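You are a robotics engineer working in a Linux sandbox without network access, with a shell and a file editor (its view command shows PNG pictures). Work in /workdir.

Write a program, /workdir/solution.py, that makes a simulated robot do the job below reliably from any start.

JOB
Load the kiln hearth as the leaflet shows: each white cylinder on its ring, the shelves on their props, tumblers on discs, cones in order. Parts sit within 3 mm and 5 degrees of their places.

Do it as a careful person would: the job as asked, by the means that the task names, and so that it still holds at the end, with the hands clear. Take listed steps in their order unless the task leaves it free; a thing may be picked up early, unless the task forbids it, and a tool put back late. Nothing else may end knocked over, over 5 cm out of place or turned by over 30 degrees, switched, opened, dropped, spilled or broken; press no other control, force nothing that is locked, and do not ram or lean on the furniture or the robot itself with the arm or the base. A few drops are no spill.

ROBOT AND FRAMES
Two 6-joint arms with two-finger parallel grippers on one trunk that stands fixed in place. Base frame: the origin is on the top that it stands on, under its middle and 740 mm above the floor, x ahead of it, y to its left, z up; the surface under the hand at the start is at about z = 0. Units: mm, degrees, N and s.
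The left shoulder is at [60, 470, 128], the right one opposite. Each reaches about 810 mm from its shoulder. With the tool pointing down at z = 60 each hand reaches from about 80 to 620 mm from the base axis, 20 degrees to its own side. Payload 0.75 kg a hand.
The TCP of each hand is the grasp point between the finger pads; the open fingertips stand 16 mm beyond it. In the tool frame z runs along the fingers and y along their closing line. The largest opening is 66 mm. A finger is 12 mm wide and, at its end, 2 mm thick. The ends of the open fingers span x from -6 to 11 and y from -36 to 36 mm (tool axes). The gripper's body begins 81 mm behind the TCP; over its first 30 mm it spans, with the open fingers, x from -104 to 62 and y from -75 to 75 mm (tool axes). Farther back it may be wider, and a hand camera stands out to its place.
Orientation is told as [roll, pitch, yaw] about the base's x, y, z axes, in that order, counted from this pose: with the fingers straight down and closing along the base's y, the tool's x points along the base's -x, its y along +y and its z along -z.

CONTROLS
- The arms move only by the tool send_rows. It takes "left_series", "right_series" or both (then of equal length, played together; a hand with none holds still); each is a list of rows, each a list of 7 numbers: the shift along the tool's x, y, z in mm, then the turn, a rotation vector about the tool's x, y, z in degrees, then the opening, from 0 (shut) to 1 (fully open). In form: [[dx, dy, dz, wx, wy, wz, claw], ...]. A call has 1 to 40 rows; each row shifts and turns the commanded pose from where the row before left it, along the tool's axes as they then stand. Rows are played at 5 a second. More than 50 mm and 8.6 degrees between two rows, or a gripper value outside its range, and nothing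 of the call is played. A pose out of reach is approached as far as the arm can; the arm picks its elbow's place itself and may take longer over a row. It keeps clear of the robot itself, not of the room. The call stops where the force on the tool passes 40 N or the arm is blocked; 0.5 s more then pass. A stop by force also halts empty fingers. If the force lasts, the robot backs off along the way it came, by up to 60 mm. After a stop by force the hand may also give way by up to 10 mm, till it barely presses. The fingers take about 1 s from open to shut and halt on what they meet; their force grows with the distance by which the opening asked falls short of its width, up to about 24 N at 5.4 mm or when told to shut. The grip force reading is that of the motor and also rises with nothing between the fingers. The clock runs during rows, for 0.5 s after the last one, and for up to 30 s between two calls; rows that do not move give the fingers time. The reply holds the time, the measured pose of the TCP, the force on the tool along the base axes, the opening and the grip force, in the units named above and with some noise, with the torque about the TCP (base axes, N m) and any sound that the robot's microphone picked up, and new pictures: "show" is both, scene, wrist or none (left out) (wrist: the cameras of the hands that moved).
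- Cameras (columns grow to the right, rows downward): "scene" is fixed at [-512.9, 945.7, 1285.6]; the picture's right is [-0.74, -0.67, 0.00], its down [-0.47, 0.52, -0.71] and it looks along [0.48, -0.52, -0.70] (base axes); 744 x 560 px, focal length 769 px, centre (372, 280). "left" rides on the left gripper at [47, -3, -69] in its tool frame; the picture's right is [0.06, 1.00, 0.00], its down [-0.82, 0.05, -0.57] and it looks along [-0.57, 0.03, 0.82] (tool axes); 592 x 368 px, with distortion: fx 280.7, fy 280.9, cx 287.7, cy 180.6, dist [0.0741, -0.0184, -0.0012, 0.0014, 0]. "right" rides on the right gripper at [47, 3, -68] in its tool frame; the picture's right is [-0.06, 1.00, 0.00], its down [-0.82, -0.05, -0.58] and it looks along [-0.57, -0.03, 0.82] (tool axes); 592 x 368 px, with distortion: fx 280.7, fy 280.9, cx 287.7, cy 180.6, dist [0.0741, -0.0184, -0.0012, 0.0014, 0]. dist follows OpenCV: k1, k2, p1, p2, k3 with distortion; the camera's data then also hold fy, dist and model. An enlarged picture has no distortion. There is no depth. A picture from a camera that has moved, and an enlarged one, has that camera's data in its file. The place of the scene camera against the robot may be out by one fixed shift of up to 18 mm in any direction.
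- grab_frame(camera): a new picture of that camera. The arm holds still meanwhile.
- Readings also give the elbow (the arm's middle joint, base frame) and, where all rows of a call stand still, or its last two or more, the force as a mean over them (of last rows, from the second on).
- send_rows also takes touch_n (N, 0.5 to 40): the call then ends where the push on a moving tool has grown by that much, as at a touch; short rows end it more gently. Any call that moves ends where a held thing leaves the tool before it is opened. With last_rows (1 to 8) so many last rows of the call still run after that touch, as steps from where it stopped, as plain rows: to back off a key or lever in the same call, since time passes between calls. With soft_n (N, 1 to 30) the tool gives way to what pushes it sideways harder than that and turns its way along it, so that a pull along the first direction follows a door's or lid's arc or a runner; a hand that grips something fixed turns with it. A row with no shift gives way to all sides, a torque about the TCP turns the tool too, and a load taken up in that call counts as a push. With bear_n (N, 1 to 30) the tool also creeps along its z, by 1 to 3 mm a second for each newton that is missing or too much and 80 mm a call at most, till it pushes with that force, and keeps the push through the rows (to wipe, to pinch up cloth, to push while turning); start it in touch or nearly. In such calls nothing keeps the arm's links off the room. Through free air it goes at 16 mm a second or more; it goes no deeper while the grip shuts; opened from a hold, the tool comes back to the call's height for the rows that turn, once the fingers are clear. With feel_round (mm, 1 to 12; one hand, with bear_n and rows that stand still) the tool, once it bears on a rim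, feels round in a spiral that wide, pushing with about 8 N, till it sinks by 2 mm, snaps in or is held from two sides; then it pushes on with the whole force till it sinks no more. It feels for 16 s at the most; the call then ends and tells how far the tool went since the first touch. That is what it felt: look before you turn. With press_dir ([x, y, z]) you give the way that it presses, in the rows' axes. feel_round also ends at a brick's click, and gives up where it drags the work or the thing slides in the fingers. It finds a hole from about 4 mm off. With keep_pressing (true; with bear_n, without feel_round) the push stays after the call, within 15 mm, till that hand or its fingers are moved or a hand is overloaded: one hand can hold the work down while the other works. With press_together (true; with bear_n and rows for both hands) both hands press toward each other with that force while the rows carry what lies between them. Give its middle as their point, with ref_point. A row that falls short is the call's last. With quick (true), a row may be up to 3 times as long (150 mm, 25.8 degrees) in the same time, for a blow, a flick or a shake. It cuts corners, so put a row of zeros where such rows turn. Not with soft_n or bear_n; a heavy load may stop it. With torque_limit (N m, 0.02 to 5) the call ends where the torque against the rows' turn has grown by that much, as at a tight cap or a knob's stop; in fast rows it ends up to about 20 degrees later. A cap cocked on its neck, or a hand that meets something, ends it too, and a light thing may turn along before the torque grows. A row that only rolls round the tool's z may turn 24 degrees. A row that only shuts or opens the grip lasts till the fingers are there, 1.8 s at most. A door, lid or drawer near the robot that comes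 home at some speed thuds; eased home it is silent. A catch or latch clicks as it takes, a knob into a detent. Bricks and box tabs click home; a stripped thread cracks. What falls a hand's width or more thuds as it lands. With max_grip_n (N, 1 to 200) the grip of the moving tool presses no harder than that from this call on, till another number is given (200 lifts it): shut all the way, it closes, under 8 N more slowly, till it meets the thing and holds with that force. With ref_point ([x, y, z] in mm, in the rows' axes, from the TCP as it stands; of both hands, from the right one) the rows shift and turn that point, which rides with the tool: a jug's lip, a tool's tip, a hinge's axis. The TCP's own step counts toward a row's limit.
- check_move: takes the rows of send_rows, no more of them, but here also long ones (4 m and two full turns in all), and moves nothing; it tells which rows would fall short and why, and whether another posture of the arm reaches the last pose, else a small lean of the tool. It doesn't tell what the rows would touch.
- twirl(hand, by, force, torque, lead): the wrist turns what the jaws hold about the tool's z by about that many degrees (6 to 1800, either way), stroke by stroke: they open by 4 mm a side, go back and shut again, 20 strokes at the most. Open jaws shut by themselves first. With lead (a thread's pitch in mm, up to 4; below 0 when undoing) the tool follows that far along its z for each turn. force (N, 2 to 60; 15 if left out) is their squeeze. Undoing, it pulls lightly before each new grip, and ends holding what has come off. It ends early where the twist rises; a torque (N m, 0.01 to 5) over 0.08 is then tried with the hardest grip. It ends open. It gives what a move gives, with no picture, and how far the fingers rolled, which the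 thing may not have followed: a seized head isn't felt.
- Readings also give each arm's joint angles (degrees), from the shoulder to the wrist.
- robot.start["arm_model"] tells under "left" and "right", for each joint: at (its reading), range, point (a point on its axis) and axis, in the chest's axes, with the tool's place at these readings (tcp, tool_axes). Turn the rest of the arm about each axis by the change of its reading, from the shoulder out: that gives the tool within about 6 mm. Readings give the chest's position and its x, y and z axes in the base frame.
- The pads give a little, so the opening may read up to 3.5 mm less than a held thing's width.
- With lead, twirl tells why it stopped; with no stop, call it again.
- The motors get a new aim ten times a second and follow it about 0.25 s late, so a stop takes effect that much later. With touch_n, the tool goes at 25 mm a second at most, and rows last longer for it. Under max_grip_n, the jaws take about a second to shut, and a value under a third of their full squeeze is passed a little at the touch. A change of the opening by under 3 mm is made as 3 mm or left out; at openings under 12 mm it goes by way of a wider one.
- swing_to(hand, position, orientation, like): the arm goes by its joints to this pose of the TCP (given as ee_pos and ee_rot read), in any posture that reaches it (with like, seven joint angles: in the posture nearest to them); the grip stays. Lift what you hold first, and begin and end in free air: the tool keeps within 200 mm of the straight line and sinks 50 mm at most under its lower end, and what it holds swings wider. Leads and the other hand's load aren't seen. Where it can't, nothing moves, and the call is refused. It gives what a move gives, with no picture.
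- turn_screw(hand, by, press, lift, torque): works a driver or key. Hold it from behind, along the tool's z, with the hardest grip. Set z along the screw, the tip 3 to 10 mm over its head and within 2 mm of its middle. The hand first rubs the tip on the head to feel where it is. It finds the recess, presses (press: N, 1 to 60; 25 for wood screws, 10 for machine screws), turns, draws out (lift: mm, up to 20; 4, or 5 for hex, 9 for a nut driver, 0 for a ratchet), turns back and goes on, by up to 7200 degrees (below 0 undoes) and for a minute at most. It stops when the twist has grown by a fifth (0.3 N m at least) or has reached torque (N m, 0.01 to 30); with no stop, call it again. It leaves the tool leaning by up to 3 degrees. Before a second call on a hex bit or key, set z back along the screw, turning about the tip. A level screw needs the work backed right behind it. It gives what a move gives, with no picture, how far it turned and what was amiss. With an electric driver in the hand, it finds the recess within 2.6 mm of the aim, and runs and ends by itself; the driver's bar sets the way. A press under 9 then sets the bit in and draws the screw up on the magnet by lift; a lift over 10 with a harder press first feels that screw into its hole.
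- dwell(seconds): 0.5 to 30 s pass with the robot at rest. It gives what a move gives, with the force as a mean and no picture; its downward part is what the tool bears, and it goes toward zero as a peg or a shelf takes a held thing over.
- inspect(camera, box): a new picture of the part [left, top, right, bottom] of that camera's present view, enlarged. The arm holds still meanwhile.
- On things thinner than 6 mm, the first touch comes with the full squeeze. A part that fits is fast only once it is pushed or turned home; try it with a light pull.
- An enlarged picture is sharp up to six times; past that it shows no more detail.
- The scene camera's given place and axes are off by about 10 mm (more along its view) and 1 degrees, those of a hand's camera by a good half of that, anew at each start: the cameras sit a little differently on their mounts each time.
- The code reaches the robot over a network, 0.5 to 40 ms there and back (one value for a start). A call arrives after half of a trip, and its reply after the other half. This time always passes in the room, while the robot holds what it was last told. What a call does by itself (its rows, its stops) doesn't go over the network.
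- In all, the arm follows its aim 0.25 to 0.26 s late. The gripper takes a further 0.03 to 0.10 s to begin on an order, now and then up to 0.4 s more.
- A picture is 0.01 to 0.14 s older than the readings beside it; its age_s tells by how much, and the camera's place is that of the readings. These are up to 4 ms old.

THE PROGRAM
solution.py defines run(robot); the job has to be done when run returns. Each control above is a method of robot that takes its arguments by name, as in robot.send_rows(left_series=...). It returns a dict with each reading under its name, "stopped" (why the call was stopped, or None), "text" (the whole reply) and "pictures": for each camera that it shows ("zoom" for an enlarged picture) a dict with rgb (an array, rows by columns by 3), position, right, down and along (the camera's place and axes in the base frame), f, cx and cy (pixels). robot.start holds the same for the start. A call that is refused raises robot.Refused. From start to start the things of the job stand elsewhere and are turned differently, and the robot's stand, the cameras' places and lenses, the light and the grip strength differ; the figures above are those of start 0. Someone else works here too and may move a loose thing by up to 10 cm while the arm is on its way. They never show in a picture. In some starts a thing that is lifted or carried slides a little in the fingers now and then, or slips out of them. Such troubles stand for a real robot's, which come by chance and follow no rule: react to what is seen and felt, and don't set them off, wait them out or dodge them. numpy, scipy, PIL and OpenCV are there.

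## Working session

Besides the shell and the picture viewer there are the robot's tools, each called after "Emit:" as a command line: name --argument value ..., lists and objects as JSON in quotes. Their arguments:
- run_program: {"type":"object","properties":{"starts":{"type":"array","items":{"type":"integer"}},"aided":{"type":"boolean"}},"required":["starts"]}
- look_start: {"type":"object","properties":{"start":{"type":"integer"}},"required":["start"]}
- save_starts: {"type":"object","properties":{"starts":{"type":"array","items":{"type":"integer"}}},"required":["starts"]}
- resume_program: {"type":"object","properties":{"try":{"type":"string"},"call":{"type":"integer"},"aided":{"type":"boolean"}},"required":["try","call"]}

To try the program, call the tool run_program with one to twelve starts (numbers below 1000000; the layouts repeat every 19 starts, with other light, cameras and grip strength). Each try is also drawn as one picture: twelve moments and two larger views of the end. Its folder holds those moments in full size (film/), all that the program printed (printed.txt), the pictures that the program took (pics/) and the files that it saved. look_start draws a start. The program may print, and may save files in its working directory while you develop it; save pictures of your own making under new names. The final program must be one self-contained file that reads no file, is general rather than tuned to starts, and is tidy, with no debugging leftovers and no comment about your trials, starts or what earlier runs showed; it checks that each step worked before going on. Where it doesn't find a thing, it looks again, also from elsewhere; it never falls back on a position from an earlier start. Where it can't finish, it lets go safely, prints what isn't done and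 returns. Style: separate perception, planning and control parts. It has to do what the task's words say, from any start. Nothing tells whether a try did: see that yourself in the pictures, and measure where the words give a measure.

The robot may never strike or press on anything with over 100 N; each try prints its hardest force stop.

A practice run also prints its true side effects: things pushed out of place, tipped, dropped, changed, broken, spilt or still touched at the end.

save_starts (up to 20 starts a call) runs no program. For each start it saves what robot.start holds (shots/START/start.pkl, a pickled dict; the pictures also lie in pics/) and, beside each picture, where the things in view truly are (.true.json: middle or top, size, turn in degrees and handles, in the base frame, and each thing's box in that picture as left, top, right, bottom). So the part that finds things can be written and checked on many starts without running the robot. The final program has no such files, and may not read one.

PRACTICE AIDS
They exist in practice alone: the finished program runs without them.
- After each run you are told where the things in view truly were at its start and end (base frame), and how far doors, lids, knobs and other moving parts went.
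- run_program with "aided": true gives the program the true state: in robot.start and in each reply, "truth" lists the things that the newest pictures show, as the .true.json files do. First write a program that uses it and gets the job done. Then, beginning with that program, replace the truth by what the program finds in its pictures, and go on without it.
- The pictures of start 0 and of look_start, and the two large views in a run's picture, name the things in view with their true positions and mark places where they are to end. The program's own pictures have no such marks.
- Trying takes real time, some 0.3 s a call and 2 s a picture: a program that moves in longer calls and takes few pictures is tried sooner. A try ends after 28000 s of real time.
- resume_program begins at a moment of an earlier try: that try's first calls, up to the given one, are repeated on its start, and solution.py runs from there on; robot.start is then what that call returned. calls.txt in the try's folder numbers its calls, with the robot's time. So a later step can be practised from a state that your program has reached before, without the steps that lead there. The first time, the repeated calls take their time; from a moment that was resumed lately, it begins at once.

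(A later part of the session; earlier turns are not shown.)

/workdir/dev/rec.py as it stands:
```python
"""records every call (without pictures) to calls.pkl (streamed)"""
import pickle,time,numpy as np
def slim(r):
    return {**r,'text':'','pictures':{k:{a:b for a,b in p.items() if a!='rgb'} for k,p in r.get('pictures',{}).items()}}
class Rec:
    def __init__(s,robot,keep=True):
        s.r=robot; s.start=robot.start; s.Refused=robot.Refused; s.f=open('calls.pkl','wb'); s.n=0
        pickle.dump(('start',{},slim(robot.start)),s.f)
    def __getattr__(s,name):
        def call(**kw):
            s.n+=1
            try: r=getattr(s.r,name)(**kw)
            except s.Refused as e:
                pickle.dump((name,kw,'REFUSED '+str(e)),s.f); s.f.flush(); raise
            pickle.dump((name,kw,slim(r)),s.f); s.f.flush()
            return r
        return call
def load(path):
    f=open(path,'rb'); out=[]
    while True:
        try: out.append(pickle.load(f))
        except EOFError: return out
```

```bash
cd /workdir; cat src/d3_tracking.py src/g2_survey.py
```

```text
# ======================================================================================================
# Perception: what is known of the table, and keeping it up to date
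# ======================================================================================================

UNSURVEYED = Body(solids_shape(block((-100, -900, 0), (900, 900, 110)), block((500, -350, 0), (900, 350, 330)),
                               block((660, -900, 0), (900, 900, 1200)), block((-600, 582, 0), (900, 900, 1200)),
                               block((-600, -900, 0), (900, -582, 1200))), np.eye(4))


def nearest_symmetry(kind, pose, other):
    """Of the poses that look the same as the first, the one that is turned least from the other."""
    poses = pose @ kind.symmetries
    best = poses[np.einsum("kij,ij->k", poses[:, :3, :3], other[:3, :3]).argmax()]
    return best if kind.turns else best @ flat_pose(0, 0, 0, yaw_of(inverse(best) @ other))


def seated(thing, slight=2.2):
    """A resting part's pose, rid of the slight tilt and the slight gap to a level that only measuring gave it."""
    pose, axis = thing.pose, thing.pose[:3, 2] * np.sign(thing.pose[2, 2])
    if angle_between(axis, Z) < (6.0 if thing.kind is SHELF else slight):
        pose = motion(np.append(np.zeros(3), unit(cross(axis, Z)) * angle_between(axis, Z)), thing.position) @ pose
    gap = min(LEVELS[thing.kind] - transform(pose, thing.shape.corners)[:, 2].min(), key=abs)
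    return shifted(pose, gap * Z) if abs(gap) < 4.6 else pose


def misplacement(thing, target):
    """How far a part is from a pose: in mm and in degrees."""
    twist = twist_between(nearest_symmetry(thing.kind, target, thing.pose), thing.pose)
    return np.linalg.norm(twist[:3]), np.linalg.norm(twist[3:])


class World:
    """The fixtures, the parts whose places are known, and which of those are loaded."""

    def __init__(self):
        self.hearth = self.table = None
        self.boards, self.fixtures, self.clutter = [], [UNSURVEYED], []
        self.parts, self.loaded, self.forgotten = [], {}, []

    def bodies(self, *without):
        things = [*STAND, *self.fixtures, *self.clutter, *self.boards, self.hearth, *self.parts]
        return [body for body in things if body is not None and body not in without]

    @property
    def load(self):
        """The hearth, and the loaded parts whose bases are loaded too."""
        return [self.hearth, *(thing for slot, thing in self.loaded.items() if self.loaded.keys() >= {*slot.bases})]

    @property
    def loose(self):
        return [thing for thing in self.parts if thing not in self.loaded.values()]

    @property
    def supports(self):
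        return [*self.boards, *(body for body in self.load if body.shape in (HEARTH, SHELF.shape))]

    @property
    def missing(self):
        counts = {kind: count - sum(thing.kind is kind for thing in self.parts) for kind, count in COUNTS.items()}
        return {kind: count for kind, count in counts.items() if count}

    @property
    def hints(self):
        """The missing parts, as they were last seen."""
        return [thing for thing in self.forgotten[-8:] if thing.kind in self.missing]

    def riders(self, thing):
        """The loaded parts that stay in a part while it is set right."""
        return [other for other in self.loaded.values() if thing.kind is PLAQUE and other.kind in CONES]

    def places(self, slot):
        """A slot's pose on the hearth, and on the part that it rests on as that truly lies; a socket has only that."""
        on_hearth = self.hearth.pose @ slot.pose
        if len(slot.bases) != 1 or slot.bases[0] not in self.loaded:
            return on_hearth, on_hearth
        base = slot.bases[0]
        on_base = nearest_symmetry(base.kind, self.loaded[base].pose, on_hearth) @ inverse(base.pose) @ slot.pose
        return on_base if slot.depth else on_hearth, on_base

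    def target(self, slot):
        return blend(*self.places(slot), 0.5)

    def error(self, slot, thing):
        """The largest share of the tolerance by which a part, or a socket in it, is off a place of the slot."""
        errors = [misplacement(thing, place) / TOLERANCE for place in self.places(slot)]
        if slot.kind in CONES and angle_between(thing.pose[:3, 2], Z) < 0.1:
            return np.max(errors) / 2.5   # upright on its socket's floor, it has less play than the cameras can tell
        if slot.kind is PLAQUE:
            sockets = np.outer(SOCKETS, Y)
            offsets = transform(thing.pose, sockets) - transform(self.hearth.pose @ slot.pose, sockets)
            errors += [[(np.linalg.norm(offsets, axis=1).max() + SOCKET_PLAY) / TOLERANCE[0], 0]]
        return np.max(errors)

    def trim_clutter(self, margin):
        """Take in the clutter's outlines, which are drawn generously."""
        for body in self.clutter:
            solid = body.shape.solids[0]
            shares = np.maximum(1 - 2 * margin / np.ptp(solid.corners, axis=0), 0.3)
            body.shape = solids_shape(Solid(solid.centre + shares * (solid.corners - solid.centre)))

    def add(self, thing):
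        """Note a part, which may have been taken for clutter so far."""
        self.parts.append(thing)
        self.clutter = [body for body in self.clutter if thing.distance(body.shape.solids[0].centre[None])[0] > 10]

    def count_loaded(self, slot, thing):
        self.loaded[slot] = thing
        if slot.kind in CONES:
            thing.pose = nearest_symmetry(thing.kind, self.target(slot), thing.pose)

    def unload(self, thing):
        self.loaded = {slot: other for slot, other in self.loaded.items() if other is not thing}

    def forget(self, thing):
        self.unload(thing)
        self.parts.remove(thing)
        self.forgotten.append(thing)


def tool_spread(tool, spread):
    """The covariance of a twist whose standard deviations are given along a tool's axes."""
    axes = np.kron(np.eye(2), tool[:3, :3])
    return axes @ np.diag(np.square(spread)) @ axes.T


def fit_held(views, thing, tool, first_grip, others):
    """Fit a part in the fingers: as it lay before, unless it has clearly slid, swung or rolled between them."""
    pivot = transform(tool, PADS)

    def fit_from(twist, spread, reach):
        start = motion(twist, pivot)
        fit = register(views, [Body(thing.shape, start @ thing.pose)], pivot, tool_spread(tool, spread), reach, others)
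        fit.shift = fit.shift @ start
        return fit

    loose, slides = (3, 0.7, 3, 1.5, 6, 3), [np.zeros(3), 8 * Z, 16 * Z, 8 * X, -8 * X]
    steady = fit_from(np.zeros(6), (0.03,) * 6, 0.0)
    fits = [fit_from(np.zeros(6), loose, reach) for reach in (1.5, 4.0)]
    fits.append(fit_from(twist_between(np.eye(4), tool @ inverse(thing.pose @ first_grip), pivot), loose, 1.5))
    if thing.kind in CONES:
        fits += [fit_from(np.append(np.zeros(3), roll * thing.pose[:3, 2]), (2, 2, 2, 6, 6, 6), 3.0)
                 for roll in (0, 30, -30)]
    for swings in ((0,), (12, -12), (25, -25), (45, -45), (70, -70)):
        if max(fit.support for fit in [steady, *fits]) < 0.55:
            fits += [fit_from(np.append(tool[:3, :3] @ slide, tool[:3, 1] * swing), loose, 6.0)
                     for slide in slides for swing in swings]
    moved = max(fits, key=lambda fit: fit.evidence * fit.support ** 2)
    clearly = moved.merit > steady.merit + 3 + 0.12 * steady.expected and moved.support > steady.support + 0.08
    log(f"   held steady {steady.support:.2f}/{steady.evidence:.0f} moved {moved.support:.2f}/{moved.evidence:.0f}", twist_between(np.eye(4), inverse(tool) @ moved.shift @ tool, 9 * Z), "TAKEN" if clearly else "")  # dev
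    return moved if clearly else steady


def doubt(fit, spread):
    """The covariance that a fit leaves of a prior one, with a floor for the errors of the models."""
    return np.linalg.inv(fit.information + np.linalg.inv(spread)) + np.diag(np.repeat([0.25, 0.1], 3) ** 2)


def line_up(views, bodies, pivot, spread, reach, others):
    """Correct the pose of a camera by its views of bodies whose places are known."""
    fit = register(views, bodies, pivot, spread, reach, others)
    if fit.support < 0.45:
        fit.shift, fit.information = np.eye(4), np.zeros((6, 6))
    for view in views:
        view.move(inverse(fit.shift) @ view.pose)
    return fit


def fit_resting(views, thing, others, reach):
    """Fit a part at rest: as it is thought to lie, unless it fits as well upright, or clearly better otherwise."""
    def fit_from(pose, reach, sink, lean):
        spread = (5, 5, sink, lean, lean, 8)
        fit = register(views, [Body(thing.shape, pose)], thing.position, spread, reach, others, play=0.25)
        fit.shift = fit.shift @ pose @ inverse(thing.pose)
        return fit

    tilt = angle_between(thing.pose[:3, 2] * np.sign(thing.pose[2, 2]), Z)
    lean = 0.15 if tilt < 0.5 else 1.0
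    best = fit_from(thing.pose, 1.5, 1.0, lean)
    trials = [(thing.pose, 4.0, 1.0, lean, 0.02), (thing.pose, reach, 1.0, lean, 0.05),
              (thing.pose, reach, 3.0, 6.0, 0.14)]
    if 0.5 < tilt < 15:
        trials.append((seated(thing, 15), reach, 1.0, 0.15, -0.02))
    trials += [(twin.pose, 3.0, 1.0, 1.0, 0.05) for twin in twins(thing, others)]
    for *start, margin in trials:
        fit = fit_from(*start)
        if fit.merit > best.merit + margin * best.expected:
            best = fit
    return best


def still_there(views, thing, others):
    """Whether the views leave it likely that a part is at its place; the first view, if clear, refines the place."""
    fits = [register([view], [thing], thing.position, (4, 4, 1.5, 1, 1, 4), 7.0, others, play=0.5) for view in views]
    log(f"     near {thing.kind.name}", *[f"{f.support:.2f}/{f.expected:.0f} {twist_between(thing.pose, f.shift @ thing.pose)[:3]}" for f in fits])  # dev
    if fits[0].support > 0.66 and fits[0].evidence > 50:
        thing.pose = seated(part(thing.kind, fits[0].shift @ thing.pose))
    telling = [fit for fit in fits if fit.expected > 30]
    return not telling or max(fit.support for fit in telling) > 0.35


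def measure_loaded(views, world, slot):
    """Measure a loaded part anew, if the views show enough of it; returns its error, infinite if it is gone."""
    thing = world.loaded[slot]
    others = world.bodies(thing)
    views, pose = showing(views, thing, others), thing.pose
    fit = fit_resting(views, thing, others, 6.0)
    if fit.support < 0.7:
        placed = part(thing.kind, nearest_symmetry(thing.kind, world.target(slot), pose))
        second = fit_resting(views, placed, others, 6.0)
        if second.merit > fit.merit + 0.03 * fit.expected:
            fit, pose = second, placed.pose
    log(f"  check {slot.name} {world.error(slot, part(thing.kind, seated(part(thing.kind, fit.shift @ pose)))):.2f} sup {fit.support:.2f}/{fit.expected:.0f}")  # dev
    if fit.expected > 65:
        if fit.support < 0.43:
            return np.inf
        thing.pose = seated(part(thing.kind, fit.shift @ pose))
    return world.error(slot, thing)


# ======================================================================================================
# Control: moving the cameras to calibrate them and to find the things
# ======================================================================================================

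SURVEY_ROUNDS = [[(200, 480), (200, 250), (350, 340), (500, 250), (520, 480)],
                 [(330, 600), (90, 330), (130, 100), (370, 60), (350, 350), (620, 330), (620, 600)],
                 [(180, 560), (60, 220), (240, 150), (260, 400), (440, 200), (450, 450), (650, 450)]]


class Surveyor:
    def __init__(self, cell):
        self.cell, self.world = cell, cell.world
        self.random, self.searches = np.random.default_rng(0), 0

    def sight_from_scene(self):
        """Find the hearth with the scene camera; while the arms hide it, they are parked in other ways."""
        cell = self.cell
        for posture in [None, *PARKS]:
            for arm in cell.arms:
                with contextlib.suppress(Trouble):
                    cell.park(arm) if posture is None else cell.go(arm, posture)
            pose, support = find_hearth(cell.scene.tiles(1)[0])
            hearth = Body(HEARTH, pose)
            sighting = support > 0.3 and sight_hearth(cell.scene.view(hearth.corners, 1.3), hearth)
            if sighting:
                return flat_pose(*pose[:2, 3], 0, yaw_of(pose)), sighting
        raise Trouble("the hearth was not found")

    def sight_from_arm(self, arm, sightings):
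        """Look at the hearth from many postures, and refine the arms' models with each look."""
        cell, hearth, seen = self.cell, self.world.hearth, sightings[arm]
        for count in (10, 6, 6):
            target = hearth.position + Z * HEARTH_TOP
            for posture in calibration_postures(arm.model, target, arm.joints, cell.obstacles(arm), count, self.random):
                with contextlib.suppress(Trouble):
                    cell.go(arm, posture)
                sighting = sight_hearth(cell.cameras[arm].view(hearth.corners, 1.1 if len(seen) > 2 else 1.7), hearth)
                if sighting:
                    sighting.joints = arm.joints
                    seen.append(sighting)
                    models, hearth.pose = calibrate([a.model for a in sightings], list(sightings.values()), hearth.pose)
                    for each, model in zip(sightings, models):
                        each.model = model
            log(arm.hand, "sightings", len(seen), np.array([np.linalg.norm(twist_between(arm.model.camera(s.joints), hearth.pose @ s.camera, hearth.position)[:3]) for s in seen]))  # dev
            if len(seen) >= 8:
                return cell.park(arm)
        raise Trouble(f"the {arm.hand} hand's camera does not see the hearth")

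    def calibrate(self):
        """Calibrate the arms and the cameras on the hearth; anew if the hearth was moved meanwhile."""
        cell = self.cell
        for arm in cell.arms:
            arm.anchor()
        pose, sighting = self.sight_from_scene()
        for _ in range(3):
            self.world.hearth, before = Body(HEARTH, pose), sighting
            sightings = {arm: [] for arm in cell.arms}
            with contextlib.suppress(Trouble):
                for arm in cell.arms:
                    self.sight_from_arm(arm, sightings)
            pose, sighting = self.sight_from_scene()
            moved = twist_between(inverse(before.camera), inverse(sighting.camera))
            log("hearth in scene moved", moved)  # dev
            stayed = np.linalg.norm(moved[:2]) < 2 and np.linalg.norm(moved[3:]) < 1
            if stayed and min(map(len, sightings.values())) >= 8:
                cell.scene.pose = place_scene_camera(cell.scene, sighting, self.world.hearth)
                return
        raise Trouble("the cameras could not be calibrated")

    def look_from_above(self, arm, target, distance, shuffle, slants=(10, 25, 35)):
        """Views of a spot from a near posture; or, with some shuffle (degrees), from one that is less near."""
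        cell = self.cell
        postures = viewpoints(arm.model, target, (distance,), slants)
        ways = travel(arm.joints, postures) + self.random.uniform(0, shuffle, len(postures))
        postures = postures[np.argsort(ways)[:80]]
        postures = postures[arm_clearance(arm.model, postures, WIDEST, cell.obstacles(arm)) >= 40]
        cell.make_way(arm)
        for posture in postures[:20:7]:
            with contextlib.suppress(Trouble):
                arm.asked_opening = WIDEST
                cell.go(arm, posture)
                return cell.cameras[arm].tiles(2)
        return []

    def scene_views(self, centres, half):
        """Views of squares round some centres; of those that a parked arm hides, also with that arm swung aside."""
        cell = self.cell
        squares = [np.vstack([level_grid(centre, half, half, half / 4) + z * Z for z in (0, 70)]) for centre in centres]
        views = [cell.scene.view(square, 1.0) for square in squares]
        for arm in cell.arms:
            unseen = [square[hidden(arm.model, arm.joints, square, cell.scene.pose[:3, 3])] for square in squares]
            again = [square for square, points in zip(squares, unseen) if len(points) > 0.2 * len(square)]
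            if again:
                cell.park(arm, [np.vstack(unseen)])
                views += [cell.scene.view(square, 1.0) for square in again]
                cell.park(arm)
        return views

    def survey_views(self, spots, shuffle):
        """For each camera, views of the whole worktop."""
        cell, views = self.cell, {}
        for arm in cell.arms:
            targets = at_height(np.multiply(spots, [1, arm.side]), 20)
            views[cell.cameras[arm]] = [view for target in targets
                                        for view in self.look_from_above(arm, target, 380, shuffle)]
            cell.park(arm)
        views[cell.scene] = self.scene_views(itertools.product((140, 370, 600), np.arange(-2, 3) * 250), 120)
        return views

    def find_missing(self, views, grid):
        """Add the missing parts that the views show to the world; returns those that are not plainly seen."""
        world = self.world
        known = world.bodies(*world.clutter)
        found = find_parts(views, world.missing, world.hints, grid, world.supports, known) if world.missing else []
        for c in found: log(f"  found {c.part.kind.name} {c.part.position} tilt {angle_between(c.part.pose[:3, 2], Z):.0f} sup {c.fit.support:.2f} col {c.colour:.2f}")  # dev
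        for candidate in found:
            candidate.part.pose = seated(candidate.part)
            world.add(candidate.part)
        return [candidate.part for candidate in found if not candidate.plain]

    def survey(self):
        """Find the table, the fixtures, the parts and whatever else lies about."""
        world, by_camera = self.world, self.survey_views(SURVEY_ROUNDS[0], 0)
        for camera, views in by_camera.items():
            camera.neutral = balance_colours(views)
        views = sum(by_camera.values(), [])
        offsets = [(BOARDS[1], 280 * Y), (BOARDS[-1], -280 * Y), (LEAFLET, 160 * X), (TABLETOP, -20 * X)]
        wanted = [(shape, world.hearth.position + offset) for shape, offset in offsets]
        found = find_fixtures(views, wanted, world.hearth)
        log("fixtures", *[f"{b.position[:2]} {yaw_of(b.pose):.1f} {f.support:.2f};" for b, f in found], "hearth", world.hearth.position)  # dev
        *world.boards, leaflet, world.table = [body for body, _ in found]
        world.fixtures = [leaflet]
        doubtful = self.find_missing(views, level_grid(*WORKTOP, GRID))
        world.clutter = find_clutter(views, world.bodies(), world.table)
        world.fixtures.append(Body(WALLS, world.table.pose))
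        for thing in doubtful:
            world.forget(thing)

    def search(self, near):
        """Look for the missing parts round a spot, from two sides; and everywhere, if they aren't plainly there."""
        cell, world = self.cell, self.world
        arm = min(cell.arms, key=lambda each: np.linalg.norm(each.tool[:3, 3] - near))
        target = near * [1, 1, 0] + 30 * Z
        views = [view for shuffle in (0, 150) for view in self.look_from_above(arm, target, 340, shuffle)]
        cell.park(arm)
        views += self.scene_views(rectangle(160, 160, *near[:2]), 90)
        doubtful = self.find_missing(views, level_grid(near[:2], 170, 170, GRID))
        for thing in doubtful:
            world.forget(thing)
        self.search_everywhere(1)
        for thing in doubtful:
            if thing.kind in world.missing:
                world.add(thing)
        self.search_everywhere(1)

    def search_everywhere(self, rounds):
        """While parts are missing, look over the whole worktop again, each time from elsewhere."""
        for _ in range(rounds):
            if self.world.missing:
                self.searches += 1
                spots, shuffle = SURVEY_ROUNDS[self.searches % len(SURVEY_ROUNDS)], 60 * (self.searches // 2)
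                self.find_missing(sum(self.survey_views(spots, shuffle).values(), []), level_grid(*WORKTOP, GRID))

    def views_of_load(self, shuffle):
        """Slanting views from both hands, lined up with the hearth and its load."""
        world, views = self.world, []
        middle = np.mean([body.position for body in world.load], axis=0)
        for arm in self.cell.arms:
            own = self.look_from_above(arm, middle, 300, shuffle, (40, 50))
            line_up(own, world.load, middle, (3, 3, 3, 1, 1, 1), 5.0, world.bodies(*world.load))
            views += own
            self.cell.park(arm)
        return views

    def follow_hearth(self):
        """Find the hearth anew; its load has gone along with it."""
        world, cell = self.world, self.cell
        for arm in cell.arms:
            cell.park(arm)
        pose, _ = find_hearth(cell.scene.tiles(1)[0])
        shift = flat_pose(*pose[:2, 3], 0, yaw_of(pose)) @ inverse(world.hearth.pose)
        views, pivot = [cell.scene.view(transform(shift, world.hearth.corners), 1.6)], world.hearth.position
        fits = [register(views, world.load, pivot, (150, 150, 0.1, 0.02, 0.02, 30), reach, start=start)
                for start, reach in ((shift, 4.0), (np.eye(4), 4.0), (np.eye(4), 20.0))]
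        shift = max(fits, key=lambda fit: fit.merit).shift
        for body in world.load:
            body.pose = shift @ body.pose

    def review(self, limits):
        """Look the load over. A part that two looks show to be gone or beyond its limit no longer counts as loaded."""
        world, faults = self.world, dict(self.world.loaded)
        for shuffle in (0, 120):
            if faults:
                views = self.views_of_load(shuffle)
                snap("review", views, world.load)  # dev
                errors = {slot: measure_loaded(views, world, slot) for slot in PLAN if slot in faults}
                faults = {slot: error for slot, error in errors.items() if error > limits[slot]}
        for slot, error in faults.items():
            log("FAULT", slot.name, f"{error:.2f}")  # dev
            (world.unload if error < np.inf else world.forget)(world.loaded[slot])
        if np.inf in faults.values():
            self.search(world.hearth.position)
```

```bash
cd /workdir; cat dev/live.py dev/full_stub.py; cat dev/ev.sh; cat dev/sum.py; ls shots | head -3; head -c 900 shots/0/*scene*.true.json 2>/dev/null || ls -R shots/0
```

```text
"""dev hooks for live runs: log, snap, checkpoint, resume"""
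import lib,os,io,traceback,resource
from lib import *
from rec import Rec
G=vars(lib); ST={'n':0,'robot':None,'base':0,'t':0}
OUT=open('log.txt','a')
def now():
    return ST['base']+ST['robot'].n
def log(*a):
    print(f"[{now()}]",*a,file=OUT,flush=True)
os.makedirs('snap',exist_ok=True)
def snap(name,views,bodies,others=()):
    for i,v in enumerate(views):
        cv2.imwrite(f'snap/{now():04d}_{name}{i}.jpg',draw(v,bodies,others),[1,80])
    nm={id(v):k for k,v in statics().items()}
    pk=lambda B:[(nm.get(id(b.shape)) or [s.corners for s in b.shape.solids],b.pose) for b in B]
    pickle.dump(dict(views=[{**pack0(v),'rgb':cv2.imencode('.jpg',v.rgb,[1,96,cv2.IMWRITE_JPEG_SAMPLING_FACTOR,cv2.IMWRITE_JPEG_SAMPLING_FACTOR_444])[1]} for v in views],bodies=pk(bodies),others=pk(others)),open(f'snap/{now():04d}_{name}.pkl','wb'))
def pack0(v): return dict(f=v.focal,cx=v.centre[0]+.5,cy=v.centre[1]+.5,pose=v.pose,blk=[([s.corners for s in b.shape.solids],b.pose) for b in v.blockers])
def statics():
    d={}
    for k,v in G.items():
        if isinstance(v,(Shape,Kind,Body)): d[k]=v
    for i,s in enumerate(PLAN): d[f'slot{i}']=s
    for k in KINDS: d['shape '+k.name]=k.shape
    for k,v in BOARDS.items(): d[f'board{k}']=v
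    d['robot']=ST['robot']
    return d
def dump(o,path):
    ids={id(v):k for k,v in statics().items()}
    class P(pickle.Pickler):
        def persistent_id(s,x): return ids.get(id(x))
    with open(path,'wb') as f: P(f).dump(o)
def undump(path):
    d=statics()
    class U(pickle.Unpickler):
        def persistent_load(s,k): return d[k]
    return U(open(path,'rb')).load()
def checkpoint(job):
    if now()>ST.get('cap',2100) or len(job.planner.failures)>12: raise RuntimeError('dev cap')
    os.makedirs('ck',exist_ok=True); dump(job,f'ck/{now()}.pkl'); a=job.cell.arms
    log(f"CHECKPOINT t={max(x.reply['time_s'] for x in a):.0f} cpu={time.process_time():.0f} mem={resource.getrusage(0).ru_maxrss//1000}")
def probe(h,goal,label):
    if not ST.get('probe'): return
    m=h.arm.model; t0=h.arm.tool; V=h.look_over_load(goal); t=part(h.thing.kind,h.thing.pose); top=transform(goal,Z*t.shape.corners[:,2].max())
    out=[]
    for lean in (0.05,3):
        f=register(V[:1],[t],top,(3,3,3,lean,lean,2),2.5,h.others); out+=[twist_between(nearest_symmetry(t.kind,goal,t.pose),f.shift@t.pose,top),f'{f.support:.2f}']
    log('   PROBE',label,'top',*out,'tool',twist_between(goal@h.grip,t0)[:3],h.arm.force); snap(label,V,[Body(t.shape,f.shift@t.pose)],h.others); h.arm.model=m
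TR=open('trace.pkl','ab')
def trace(arm,trail,ways,free):
    pickle.dump(dict(n=now(),side=arm.side,start=trail[0],goal=trail[-1],rows=len(trail)-3,way=ways[-1],sag=arm.sag,band=arm.band,end=arm.joints,free=free,hold=arm.holding,t=arm.reply['time_s']),TR); TR.flush()
G.update(trace=trace,probe=probe,log=log,snap=snap,checkpoint=checkpoint)
def begin(robot):
    r=Rec(robot,ST.get("keep",False)); ST['robot']=r
    if robot.start['time_s']>1:
        resume=[l.strip() for l in open('/workdir/resume.txt') if l.split('/')[-3].split('_')[1]==os.getcwd().split('/')[-1].split('_')[1]][-1]; log('RESUME',resume)
        ST['base']=int(os.path.basename(resume)[:-4]); return undump(resume)
    return Job(r)
import sys; sys.path.insert(0,'/workdir/dev')
from live import *
def run(robot):
    job=begin(robot)
    try:
        if job.world.table is None: job.prepare()
        job.work()
    except Exception:
        log(traceback.format_exc()); print(traceback.format_exc()[-200:])
    job.withdraw()
    log('END',len(job.world.loaded),f"t={max(x.reply['time_s'] for x in job.cell.arms):.0f} cpu={time.process_time():.0f} mem={resource.getrusage(0).ru_maxrss//1000}")
    print('loaded',len(job.world.loaded))
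export OMP_NUM_THREADS=1; (python f1.py 1 2 3 4 5 6 7 8 > /tmp/a.txt 2>&1 &  python f1.py 0 9 11 12 13 14 15 16 > /tmp/b.txt 2>&1; wait); cat /tmp/a.txt /tmp/b.txt | awk '/hearth/ {printf "%s:",$1; next} /missing|Error|line/ {print; next} {for(i=1;i<=NF;i++){if($i=="sup")s=$(i+1); if($i=="tilt")t=$(i+1); if($i=="col")c=$(i+1)}; if(s<0.66||t>100||c<0.5) print}' | sed 's/array//' | cut -c1-150
import sys,re,glob
for d in sorted(sum((glob.glob(f'/workdir/runs/{a}*') for a in sys.argv[1:]),[])):
    out=[];n=0
    try: L=open(d+'/log.txt').read().split('\n')
    except: continue
    for l in L:
        m=re.match(r'\[(\d+)\] ?(.*)',l)
        if not m:
            if 'Error' in l or 'lib.Trouble' in l: out.append('!! '+l[:100])
            continue
        n,t=m[1],m[2]
        ab=lambda s:''.join(w[0] for w in s.split()[:-1])+s.split()[-1][:4]
        if q:=re.match(r'(.*?): (.*?) at (\[.*?\]) by (\w+) tilt (\d+) skew (\S+) cost (\S+) final (\w+) to (.*)',t):
            own=q[1].endswith(q[2]); 
            out.append(f'|{n} {ab(q[1])}'+('' if own else f'[{ab(q[2])}]')+f' {q[4][0].upper()}{q[5]}'+(f's{q[6]}' if q[6]!='0' else '')+(f' c{float(q[7]):.0f}' if float(q[7])>12 else '')+('' if q[8]=='True' else ' relay'))
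        elif q:=re.match(r'RESULT .*? (\S+) mm (\S+) deg',t): out.append(f'={q[1]}/{q[2]}')
        elif re.match(r'TROUBLE|FAULT|END|NOTE',t): out.append(f'<{n} '+re.sub(r'the |TROUBLE |; the comm.*|stopped in row \d+ \(\w+ hand\): ','',t)[:70]+'>')
        elif t.startswith('   at goal'): out.append('.')
    s=' '.join(out).replace(' . =','='); print(d.split('/')[-1],s[:int(__import__('os').environ.get('N',1500))],'\n')
0
1
10
shots/0:
pics
start.pkl

shots/0/pics:
000_left.json
000_left.png
000_left.true.json
000_right.json
000_right.png
000_right.true.json
000_scene.json
000_scene.png
000_scene.true.json
```

```bash
cd /workdir; head -c 1200 shots/0/pics/000_scene.true.json; echo; cat dev/rec.py; cat src/g1_cell.py; sed -n 1,174p src/d1_calibration.py
```

```text
{"time_s": 0.0, "things": [{"name": "kiln hearth", "centre": [354.0, 47.0, 23.0], "size": [254.0, 210.0, 46.0], "yaw": -89.0, "tilt": 0, "foot_top_z": [0.0, 46.0], "box": [308, 243, 408, 350]}, {"name": "shelf prop", "centre": [250.0, 415.0, 22.0], "size": [26.0, 54.0, 75.0], "yaw": -114.0, "tilt": 90, "foot_top_z": [9.0, 35.0], "box": [232, 401, 280, 442]}, {"name": "shelf prop", "centre": [215.0, 125.0, 38.0], "size": [26.0, 54.0, 75.0], "yaw": -172.0, "tilt": 0, "foot_top_z": [0.0, 75.0], "box": [357, 323, 382, 365]}, {"name": "shelf prop", "centre": [298.0, 231.0, 47.0], "size": [26.0, 54.0, 75.0], "yaw": -95.0, "tilt": 0, "foot_top_z": [9.0, 84.0], "box": [308, 362, 320, 370]}, {"name": "shelf prop", "centre": [272.0, 323.0, 22.0], "size": [26.0, 54.0, 75.0], "yaw": 153.0, "tilt": 90, "foot_top_z": [9.0, 35.0], "box": [261, 376, 278, 407]}, {"name": "narrow porcelain cylinder", "centre": [415.0, -370.0, 39.0], "size": [36.0, 36.0, 60.0], "yaw": 114.0, "tilt": 0, "foot_top_z": [9.0, 69.0], "box": [435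, 185, 450, 211]}, {"name": "medium porcelain cylinder", "centre": [199.0, -461.0, 27.0], "size": [46.0, 46.0, 54.0], "yaw": 112.0, "tilt": 0, "foot_top_z": [0.0, 54.0], "box": [52
"""records every call (without pictures) to calls.pkl (streamed)"""
import pickle,time,numpy as np
def slim(r):
    return {**r,'text':'','pictures':{k:{a:b for a,b in p.items() if a!='rgb'} for k,p in r.get('pictures',{}).items()}}
class Rec:
    def __init__(s,robot,keep=True):
        s.r=robot; s.start=robot.start; s.Refused=robot.Refused; s.f=open('calls.pkl','wb'); s.n=0
        pickle.dump(('start',{},slim(robot.start)),s.f)
    def __getattr__(s,name):
        def call(**kw):
            s.n+=1
            try: r=getattr(s.r,name)(**kw)
            except s.Refused as e:
                pickle.dump((name,kw,'REFUSED '+str(e)),s.f); s.f.flush(); raise
            pickle.dump((name,kw,slim(r)),s.f); s.f.flush()
            return r
        return call
def load(path):
    f=open(path,'rb'); out=[]
    while True:
        try: out.append(pickle.load(f))
        except EOFError: return out


# ======================================================================================================
# Control: both arms among the things on the table
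# ======================================================================================================

class Cell:
    def __init__(self, robot):
        self.world = World()
        self.arms = [Arm(robot, hand) for hand in SIDES]
        self.cameras = {arm: WristCamera(robot, arm, self.arms) for arm in self.arms}
        self.scene = SceneCamera(robot, self.arms)

    def partner(self, arm):
        return self.arms[arm is self.arms[0]]

    def obstacles(self, arm, *without):
        return [GROUND, *self.world.bodies(*without), *self.partner(arm).bodies()]

    def go(self, arm, goal, held=None):
        """Take an arm, and the part that it holds, round everything known to a posture."""
        load = held and Body(held.shape, inverse(arm.tool) @ held.pose)
        opening = max(arm.opening, arm.asked_opening)
        if np.isnan(goal).any():
            raise Trouble(f"the {arm.hand} arm can't reach that far")
        route = plan_route(arm.model, arm.joints, goal, opening, self.obstacles(arm, held), load)
        if route is None:
            raise Trouble(f"the {arm.hand} arm has no free way")
        try:
            arm.follow(route, 28.0 if held else 42.0)
        finally:
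            if held:
                held.pose = arm.tool @ load.pose

    def park(self, arm, watched=None):
        """Fold an arm away, if it can be, so that the scene camera sees the most of the hearth or of some points."""
        middle = WORKTOP[0] if self.world.hearth is None else self.world.hearth.position[:2]
        watched = watched or [level_grid(middle, 130, 170, 25) + height * Z for height in (40, 200)]
        posture = parking_posture(arm.model, self.obstacles(arm), self.scene.pose[:3, 3], watched)
        for _ in range(2):
            if travel(arm.joints, posture) > 8:
                with contextlib.suppress(Trouble):
                    self.go(arm, posture)

    def make_way(self, arm):
        if travel(self.partner(arm).joints, PARKS).min() > 8:
            self.park(self.partner(arm))

    def post_watch(self, arm, thing, goal):
        """Bring the idle hand round to watch a held part come down to its goal; returns the camera that can do so."""
        watcher, landed = self.partner(arm), part(thing.kind, goal)
        joints = arm.model.joints(goal @ inverse(thing.pose) @ arm.tool)
        obstacles = self.obstacles(watcher, thing) + arm_bodies(arm.model.frames(joints), WIDEST)
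        eye = arm.model.camera(joints)[:3, 3]
        for posture in watching_postures(watcher.model, watcher.joints, landed, eye, obstacles)[:12:4]:
            with contextlib.suppress(Trouble):
                watcher.asked_opening = WIDEST
                self.go(watcher, posture)
                return self.cameras[watcher]
        self.make_way(arm)
        return self.scene


# ======================================================================================================
# Perception: the cameras, and their calibration on the hearth
# ======================================================================================================

class Camera:
    """Takes enlarged pictures, which are free of distortion, around given points."""

    def __init__(self, robot, name, arms):
        self.robot, self.name, self.arms = robot, name, arms
        picture = robot.start["pictures"][name]
        self.size = np.array(picture["rgb"].shape[1::-1], float)
        self.focal, self.centre = picture["f"], np.array([picture["cx"], picture["cy"]])
        self.radial = picture.get("dist", (0, 0))[:2]
        self.neutral = np.zeros(2)

    def box_around(self, points, padding):
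        local = transform(inverse(self.pose), points)
        flat = np.clip(local[:, :2] / np.maximum(local[:, 2:], 1), -1.2, 1.2)
        square = dot(flat, flat)[:, None]
        pixels = self.centre + self.focal * flat * (1 + self.radial[0] * square + self.radial[1] * square ** 2)
        pixels = np.clip(pixels, 0, self.size)
        share = np.clip(((np.ptp(pixels, axis=0) * padding + 10) / self.size).max(), 1 / 6, 1)
        corner = np.clip((pixels.min(0) + pixels.max(0) - share * self.size) / 2, 0, (1 - share) * self.size)
        return np.concatenate([corner, corner + share * self.size])

    def picture(self, box):
        return self.robot.inspect(camera=self.name, box=[int(round(v)) for v in box])["pictures"]["zoom"]

    def view(self, points, padding=1.1):
        return self.view_of_box(self.box_around(points, padding))

    def tiles(self, split):
        """The whole picture as split x split enlarged views."""
        size = self.size / split
        return [self.view_of_box([*size * (i, j), *size * (i + 1, j + 1)]) for i in range(split) for j in range(split)]


class SceneCamera(Camera):
    DRIFT = np.diag(np.repeat([0.8, 0.05], 3) ** 2)   # the covariance of its error, once it is calibrated

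    def __init__(self, robot, arms):
        super().__init__(robot, "scene", arms)
        self.given = self.pose = camera_pose(robot.start["pictures"]["scene"])

    def view_of_box(self, box):
        picture = self.picture(box)
        blockers = STAND + [body for arm in self.arms for body in arm.bodies()]
        return View(picture, self.pose @ inverse(self.given) @ camera_pose(picture), blockers, self.neutral)


class WristCamera(Camera):
    DRIFT = np.diag(np.repeat([1.0, 0.3], 3) ** 2)

    def __init__(self, robot, arm, arms):
        super().__init__(robot, arm.hand, arms)
        self.arm = arm

    @property
    def pose(self):
        return self.arm.model.camera(self.arm.joints)

    def view_of_box(self, box):
        arm, picture = self.arm, self.picture(box)
        arm.note_camera(picture)
        fingers = [Body(solids_shape(*body.shape.solids[:2]), body.pose) for body in arm.bodies()[-2:]]
        others = [body for other in self.arms if other is not arm for body in other.bodies()]
        return View(picture, self.pose, fingers + others + STAND, self.neutral)


def level_grid(centre, half_x, half_y, step):
    xs, ys = ((np.arange(-int(half / step), int(half / step) + 1) + round(middle / step)) * step
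              for middle, half in zip(centre, (half_x, half_y)))
    return np.stack(np.meshgrid(xs, ys, [0.0]), -1).reshape(-1, 3)


def best_ratings(ratings, offsets, count, apart):
    """Row and column of the best ratings whose offsets lie apart from each other."""
    rows, best = ratings.argmax(0), ratings.max(0)
    chosen = []
    while len(chosen) < count and best.max() > 0:
        column = best.argmax()
        chosen.append((rows[column], column))
        best = np.where(np.linalg.norm(offsets - offsets[column], axis=1) < apart, -1, best)
    return chosen


def find_hearth(view, others=()):
    """Look all over the middle of the table; returns the hearth's pose as the view has it, and its support."""
    centre, step = np.array([340.0, 0, 0]), 8.0
    poses = np.array([flat_pose(*centre, yaw) for yaw in np.arange(-40, 41, 4)])
    offsets = level_grid((0, 0), 220, 300, step)
    ratings = rate_poses(view, HEARTH.thinned(260), poses, offsets, step)
    found = [(np.eye(4), 0.0)]
    for row, column in best_ratings(ratings, offsets, 6, 14):
        pose = shifted(poses[row], offsets[column])
        fit = register([view], [Body(HEARTH, pose)], pose[:3, 3], (20, 20, 15, 2, 2, 4), 9, others)
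        found.append((fit.shift @ pose, fit.support * min(1.0, fit.evidence / 200)))
    return max(found, key=lambda entry: entry[1])


@dataclass
class Sighting:
    """Where a camera was in the hearth's frame, and the whitening of that measure's error about the hearth."""
    camera: np.ndarray
    whitening: np.ndarray
    joints: np.ndarray = None


def sight_hearth(view, hearth, others=()):
    """Measure the camera against the hearth; the view's own pose may be off by several degrees."""
    sweep = itertools.product(np.arange(-8, 8.1), np.arange(-8, 8.1), (-6, -3, 0, 3, 6))
    shifts = np.array([motion(np.concatenate([[0, 0, 0], view.pose[:3, :3] @ v]), view.eye) for v in sweep])
    step = np.linalg.norm(view.eye - hearth.position) * np.radians(0.9)
    ratings = rate_poses(view, hearth.shape.thinned(300), shifts @ hearth.pose, np.zeros((1, 3)), step)[:, 0]

    def best_from(starts, reach):
        return max((register([view], [hearth], hearth.position, (40, 40, 40, 5, 5, 5), reach, others, start)
                    for start in starts), key=lambda f: f.evidence)

    fit = best_from(shifts[np.argsort(-ratings)[:4]], 1.6 * step)
    if fit.evidence > 100:   # a slightly wrong tilt can fit nearly as well as the right one
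        covariance = np.linalg.inv(fit.information)
        tilts = [sign * covariance[axis] / covariance[axis, axis] ** 0.5 for axis in (3, 4) for sign in (12, -12)]
        fit = best_from([fit.shift, *(motion(tilt, hearth.position) @ fit.shift for tilt in tilts)], 0.1 * step)
    if fit.support < 0.55 or fit.evidence < 200:
        return None
    covariance = np.linalg.inv(fit.information) + np.diag([0.15] * 3 + [0.05] * 3) ** 2
    return Sighting(inverse(fit.shift @ hearth.pose) @ view.pose, np.linalg.cholesky(np.linalg.inv(covariance)).T)


def calibrate(models, sightings, hearth_pose):
    """The arm models and the hearth's level pose that explain each arm's sightings best."""
    level = np.array([*hearth_pose[:2, 3], yaw_of(hearth_pose)])
    spread = np.concatenate([ArmModel.SPREAD] * len(models) + [[60, 60, 6]])

    def unpack(values):
        errors = np.split(values[:-3] * spread[:-3], len(models))
        x, y, yaw = level + values[-3:] * spread[-3:]
        return [ArmModel(m.side, m.given_mount, e) for m, e in zip(models, errors)], flat_pose(x, y, 0, yaw)

    def misses(values):
        trial_models, hearth = unpack(values)
        rows = []
        for model, seen in zip(trial_models, sightings):
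            cameras = model.camera(np.reshape([s.joints for s in seen], (-1, 6)))
            rows += [s.whitening @ twist_between(camera, hearth @ s.camera, hearth[:3, 3])
                     for camera, s in zip(cameras, seen)]
        return np.array(rows)

    values = np.concatenate([m.errors for m in models] + [np.zeros(3)]) / spread
    trust = np.ones((sum(map(len, sightings)), 1))
    for power in (0.5, 0.5, 0.5, 1, 1):
        now = misses(values)
        jacobian = np.array([((misses(values + 1e-3 * axis) - now) * 1e3 * trust).ravel()
                             for axis in np.eye(len(values))]).T
        step = np.linalg.solve(jacobian.T @ jacobian + np.eye(len(values)),
                               -jacobian.T @ (now * trust).ravel() - values)
        values = values + step
        trust = (1 + (misses(values) ** 2).mean(1, keepdims=True) / 4) ** -power
    return unpack(values)


def place_scene_camera(camera, sighting, hearth):
    """The scene camera's pose, from its sighting of the hearth and from where it is said to be."""
    seen = hearth.pose @ sighting.camera

    def misses(twist):
        pose = motion(twist, camera.given[:3, 3]) @ camera.given
        return np.concatenate([sighting.whitening @ twist_between(pose, seen, hearth.position),
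                               twist / [15, 15, 15, 1.2, 1.2, 1.2]])

    return motion(least_squares(misses, np.zeros(6), diff_step=1e-4).x, camera.given[:3, 3]) @ camera.given
```

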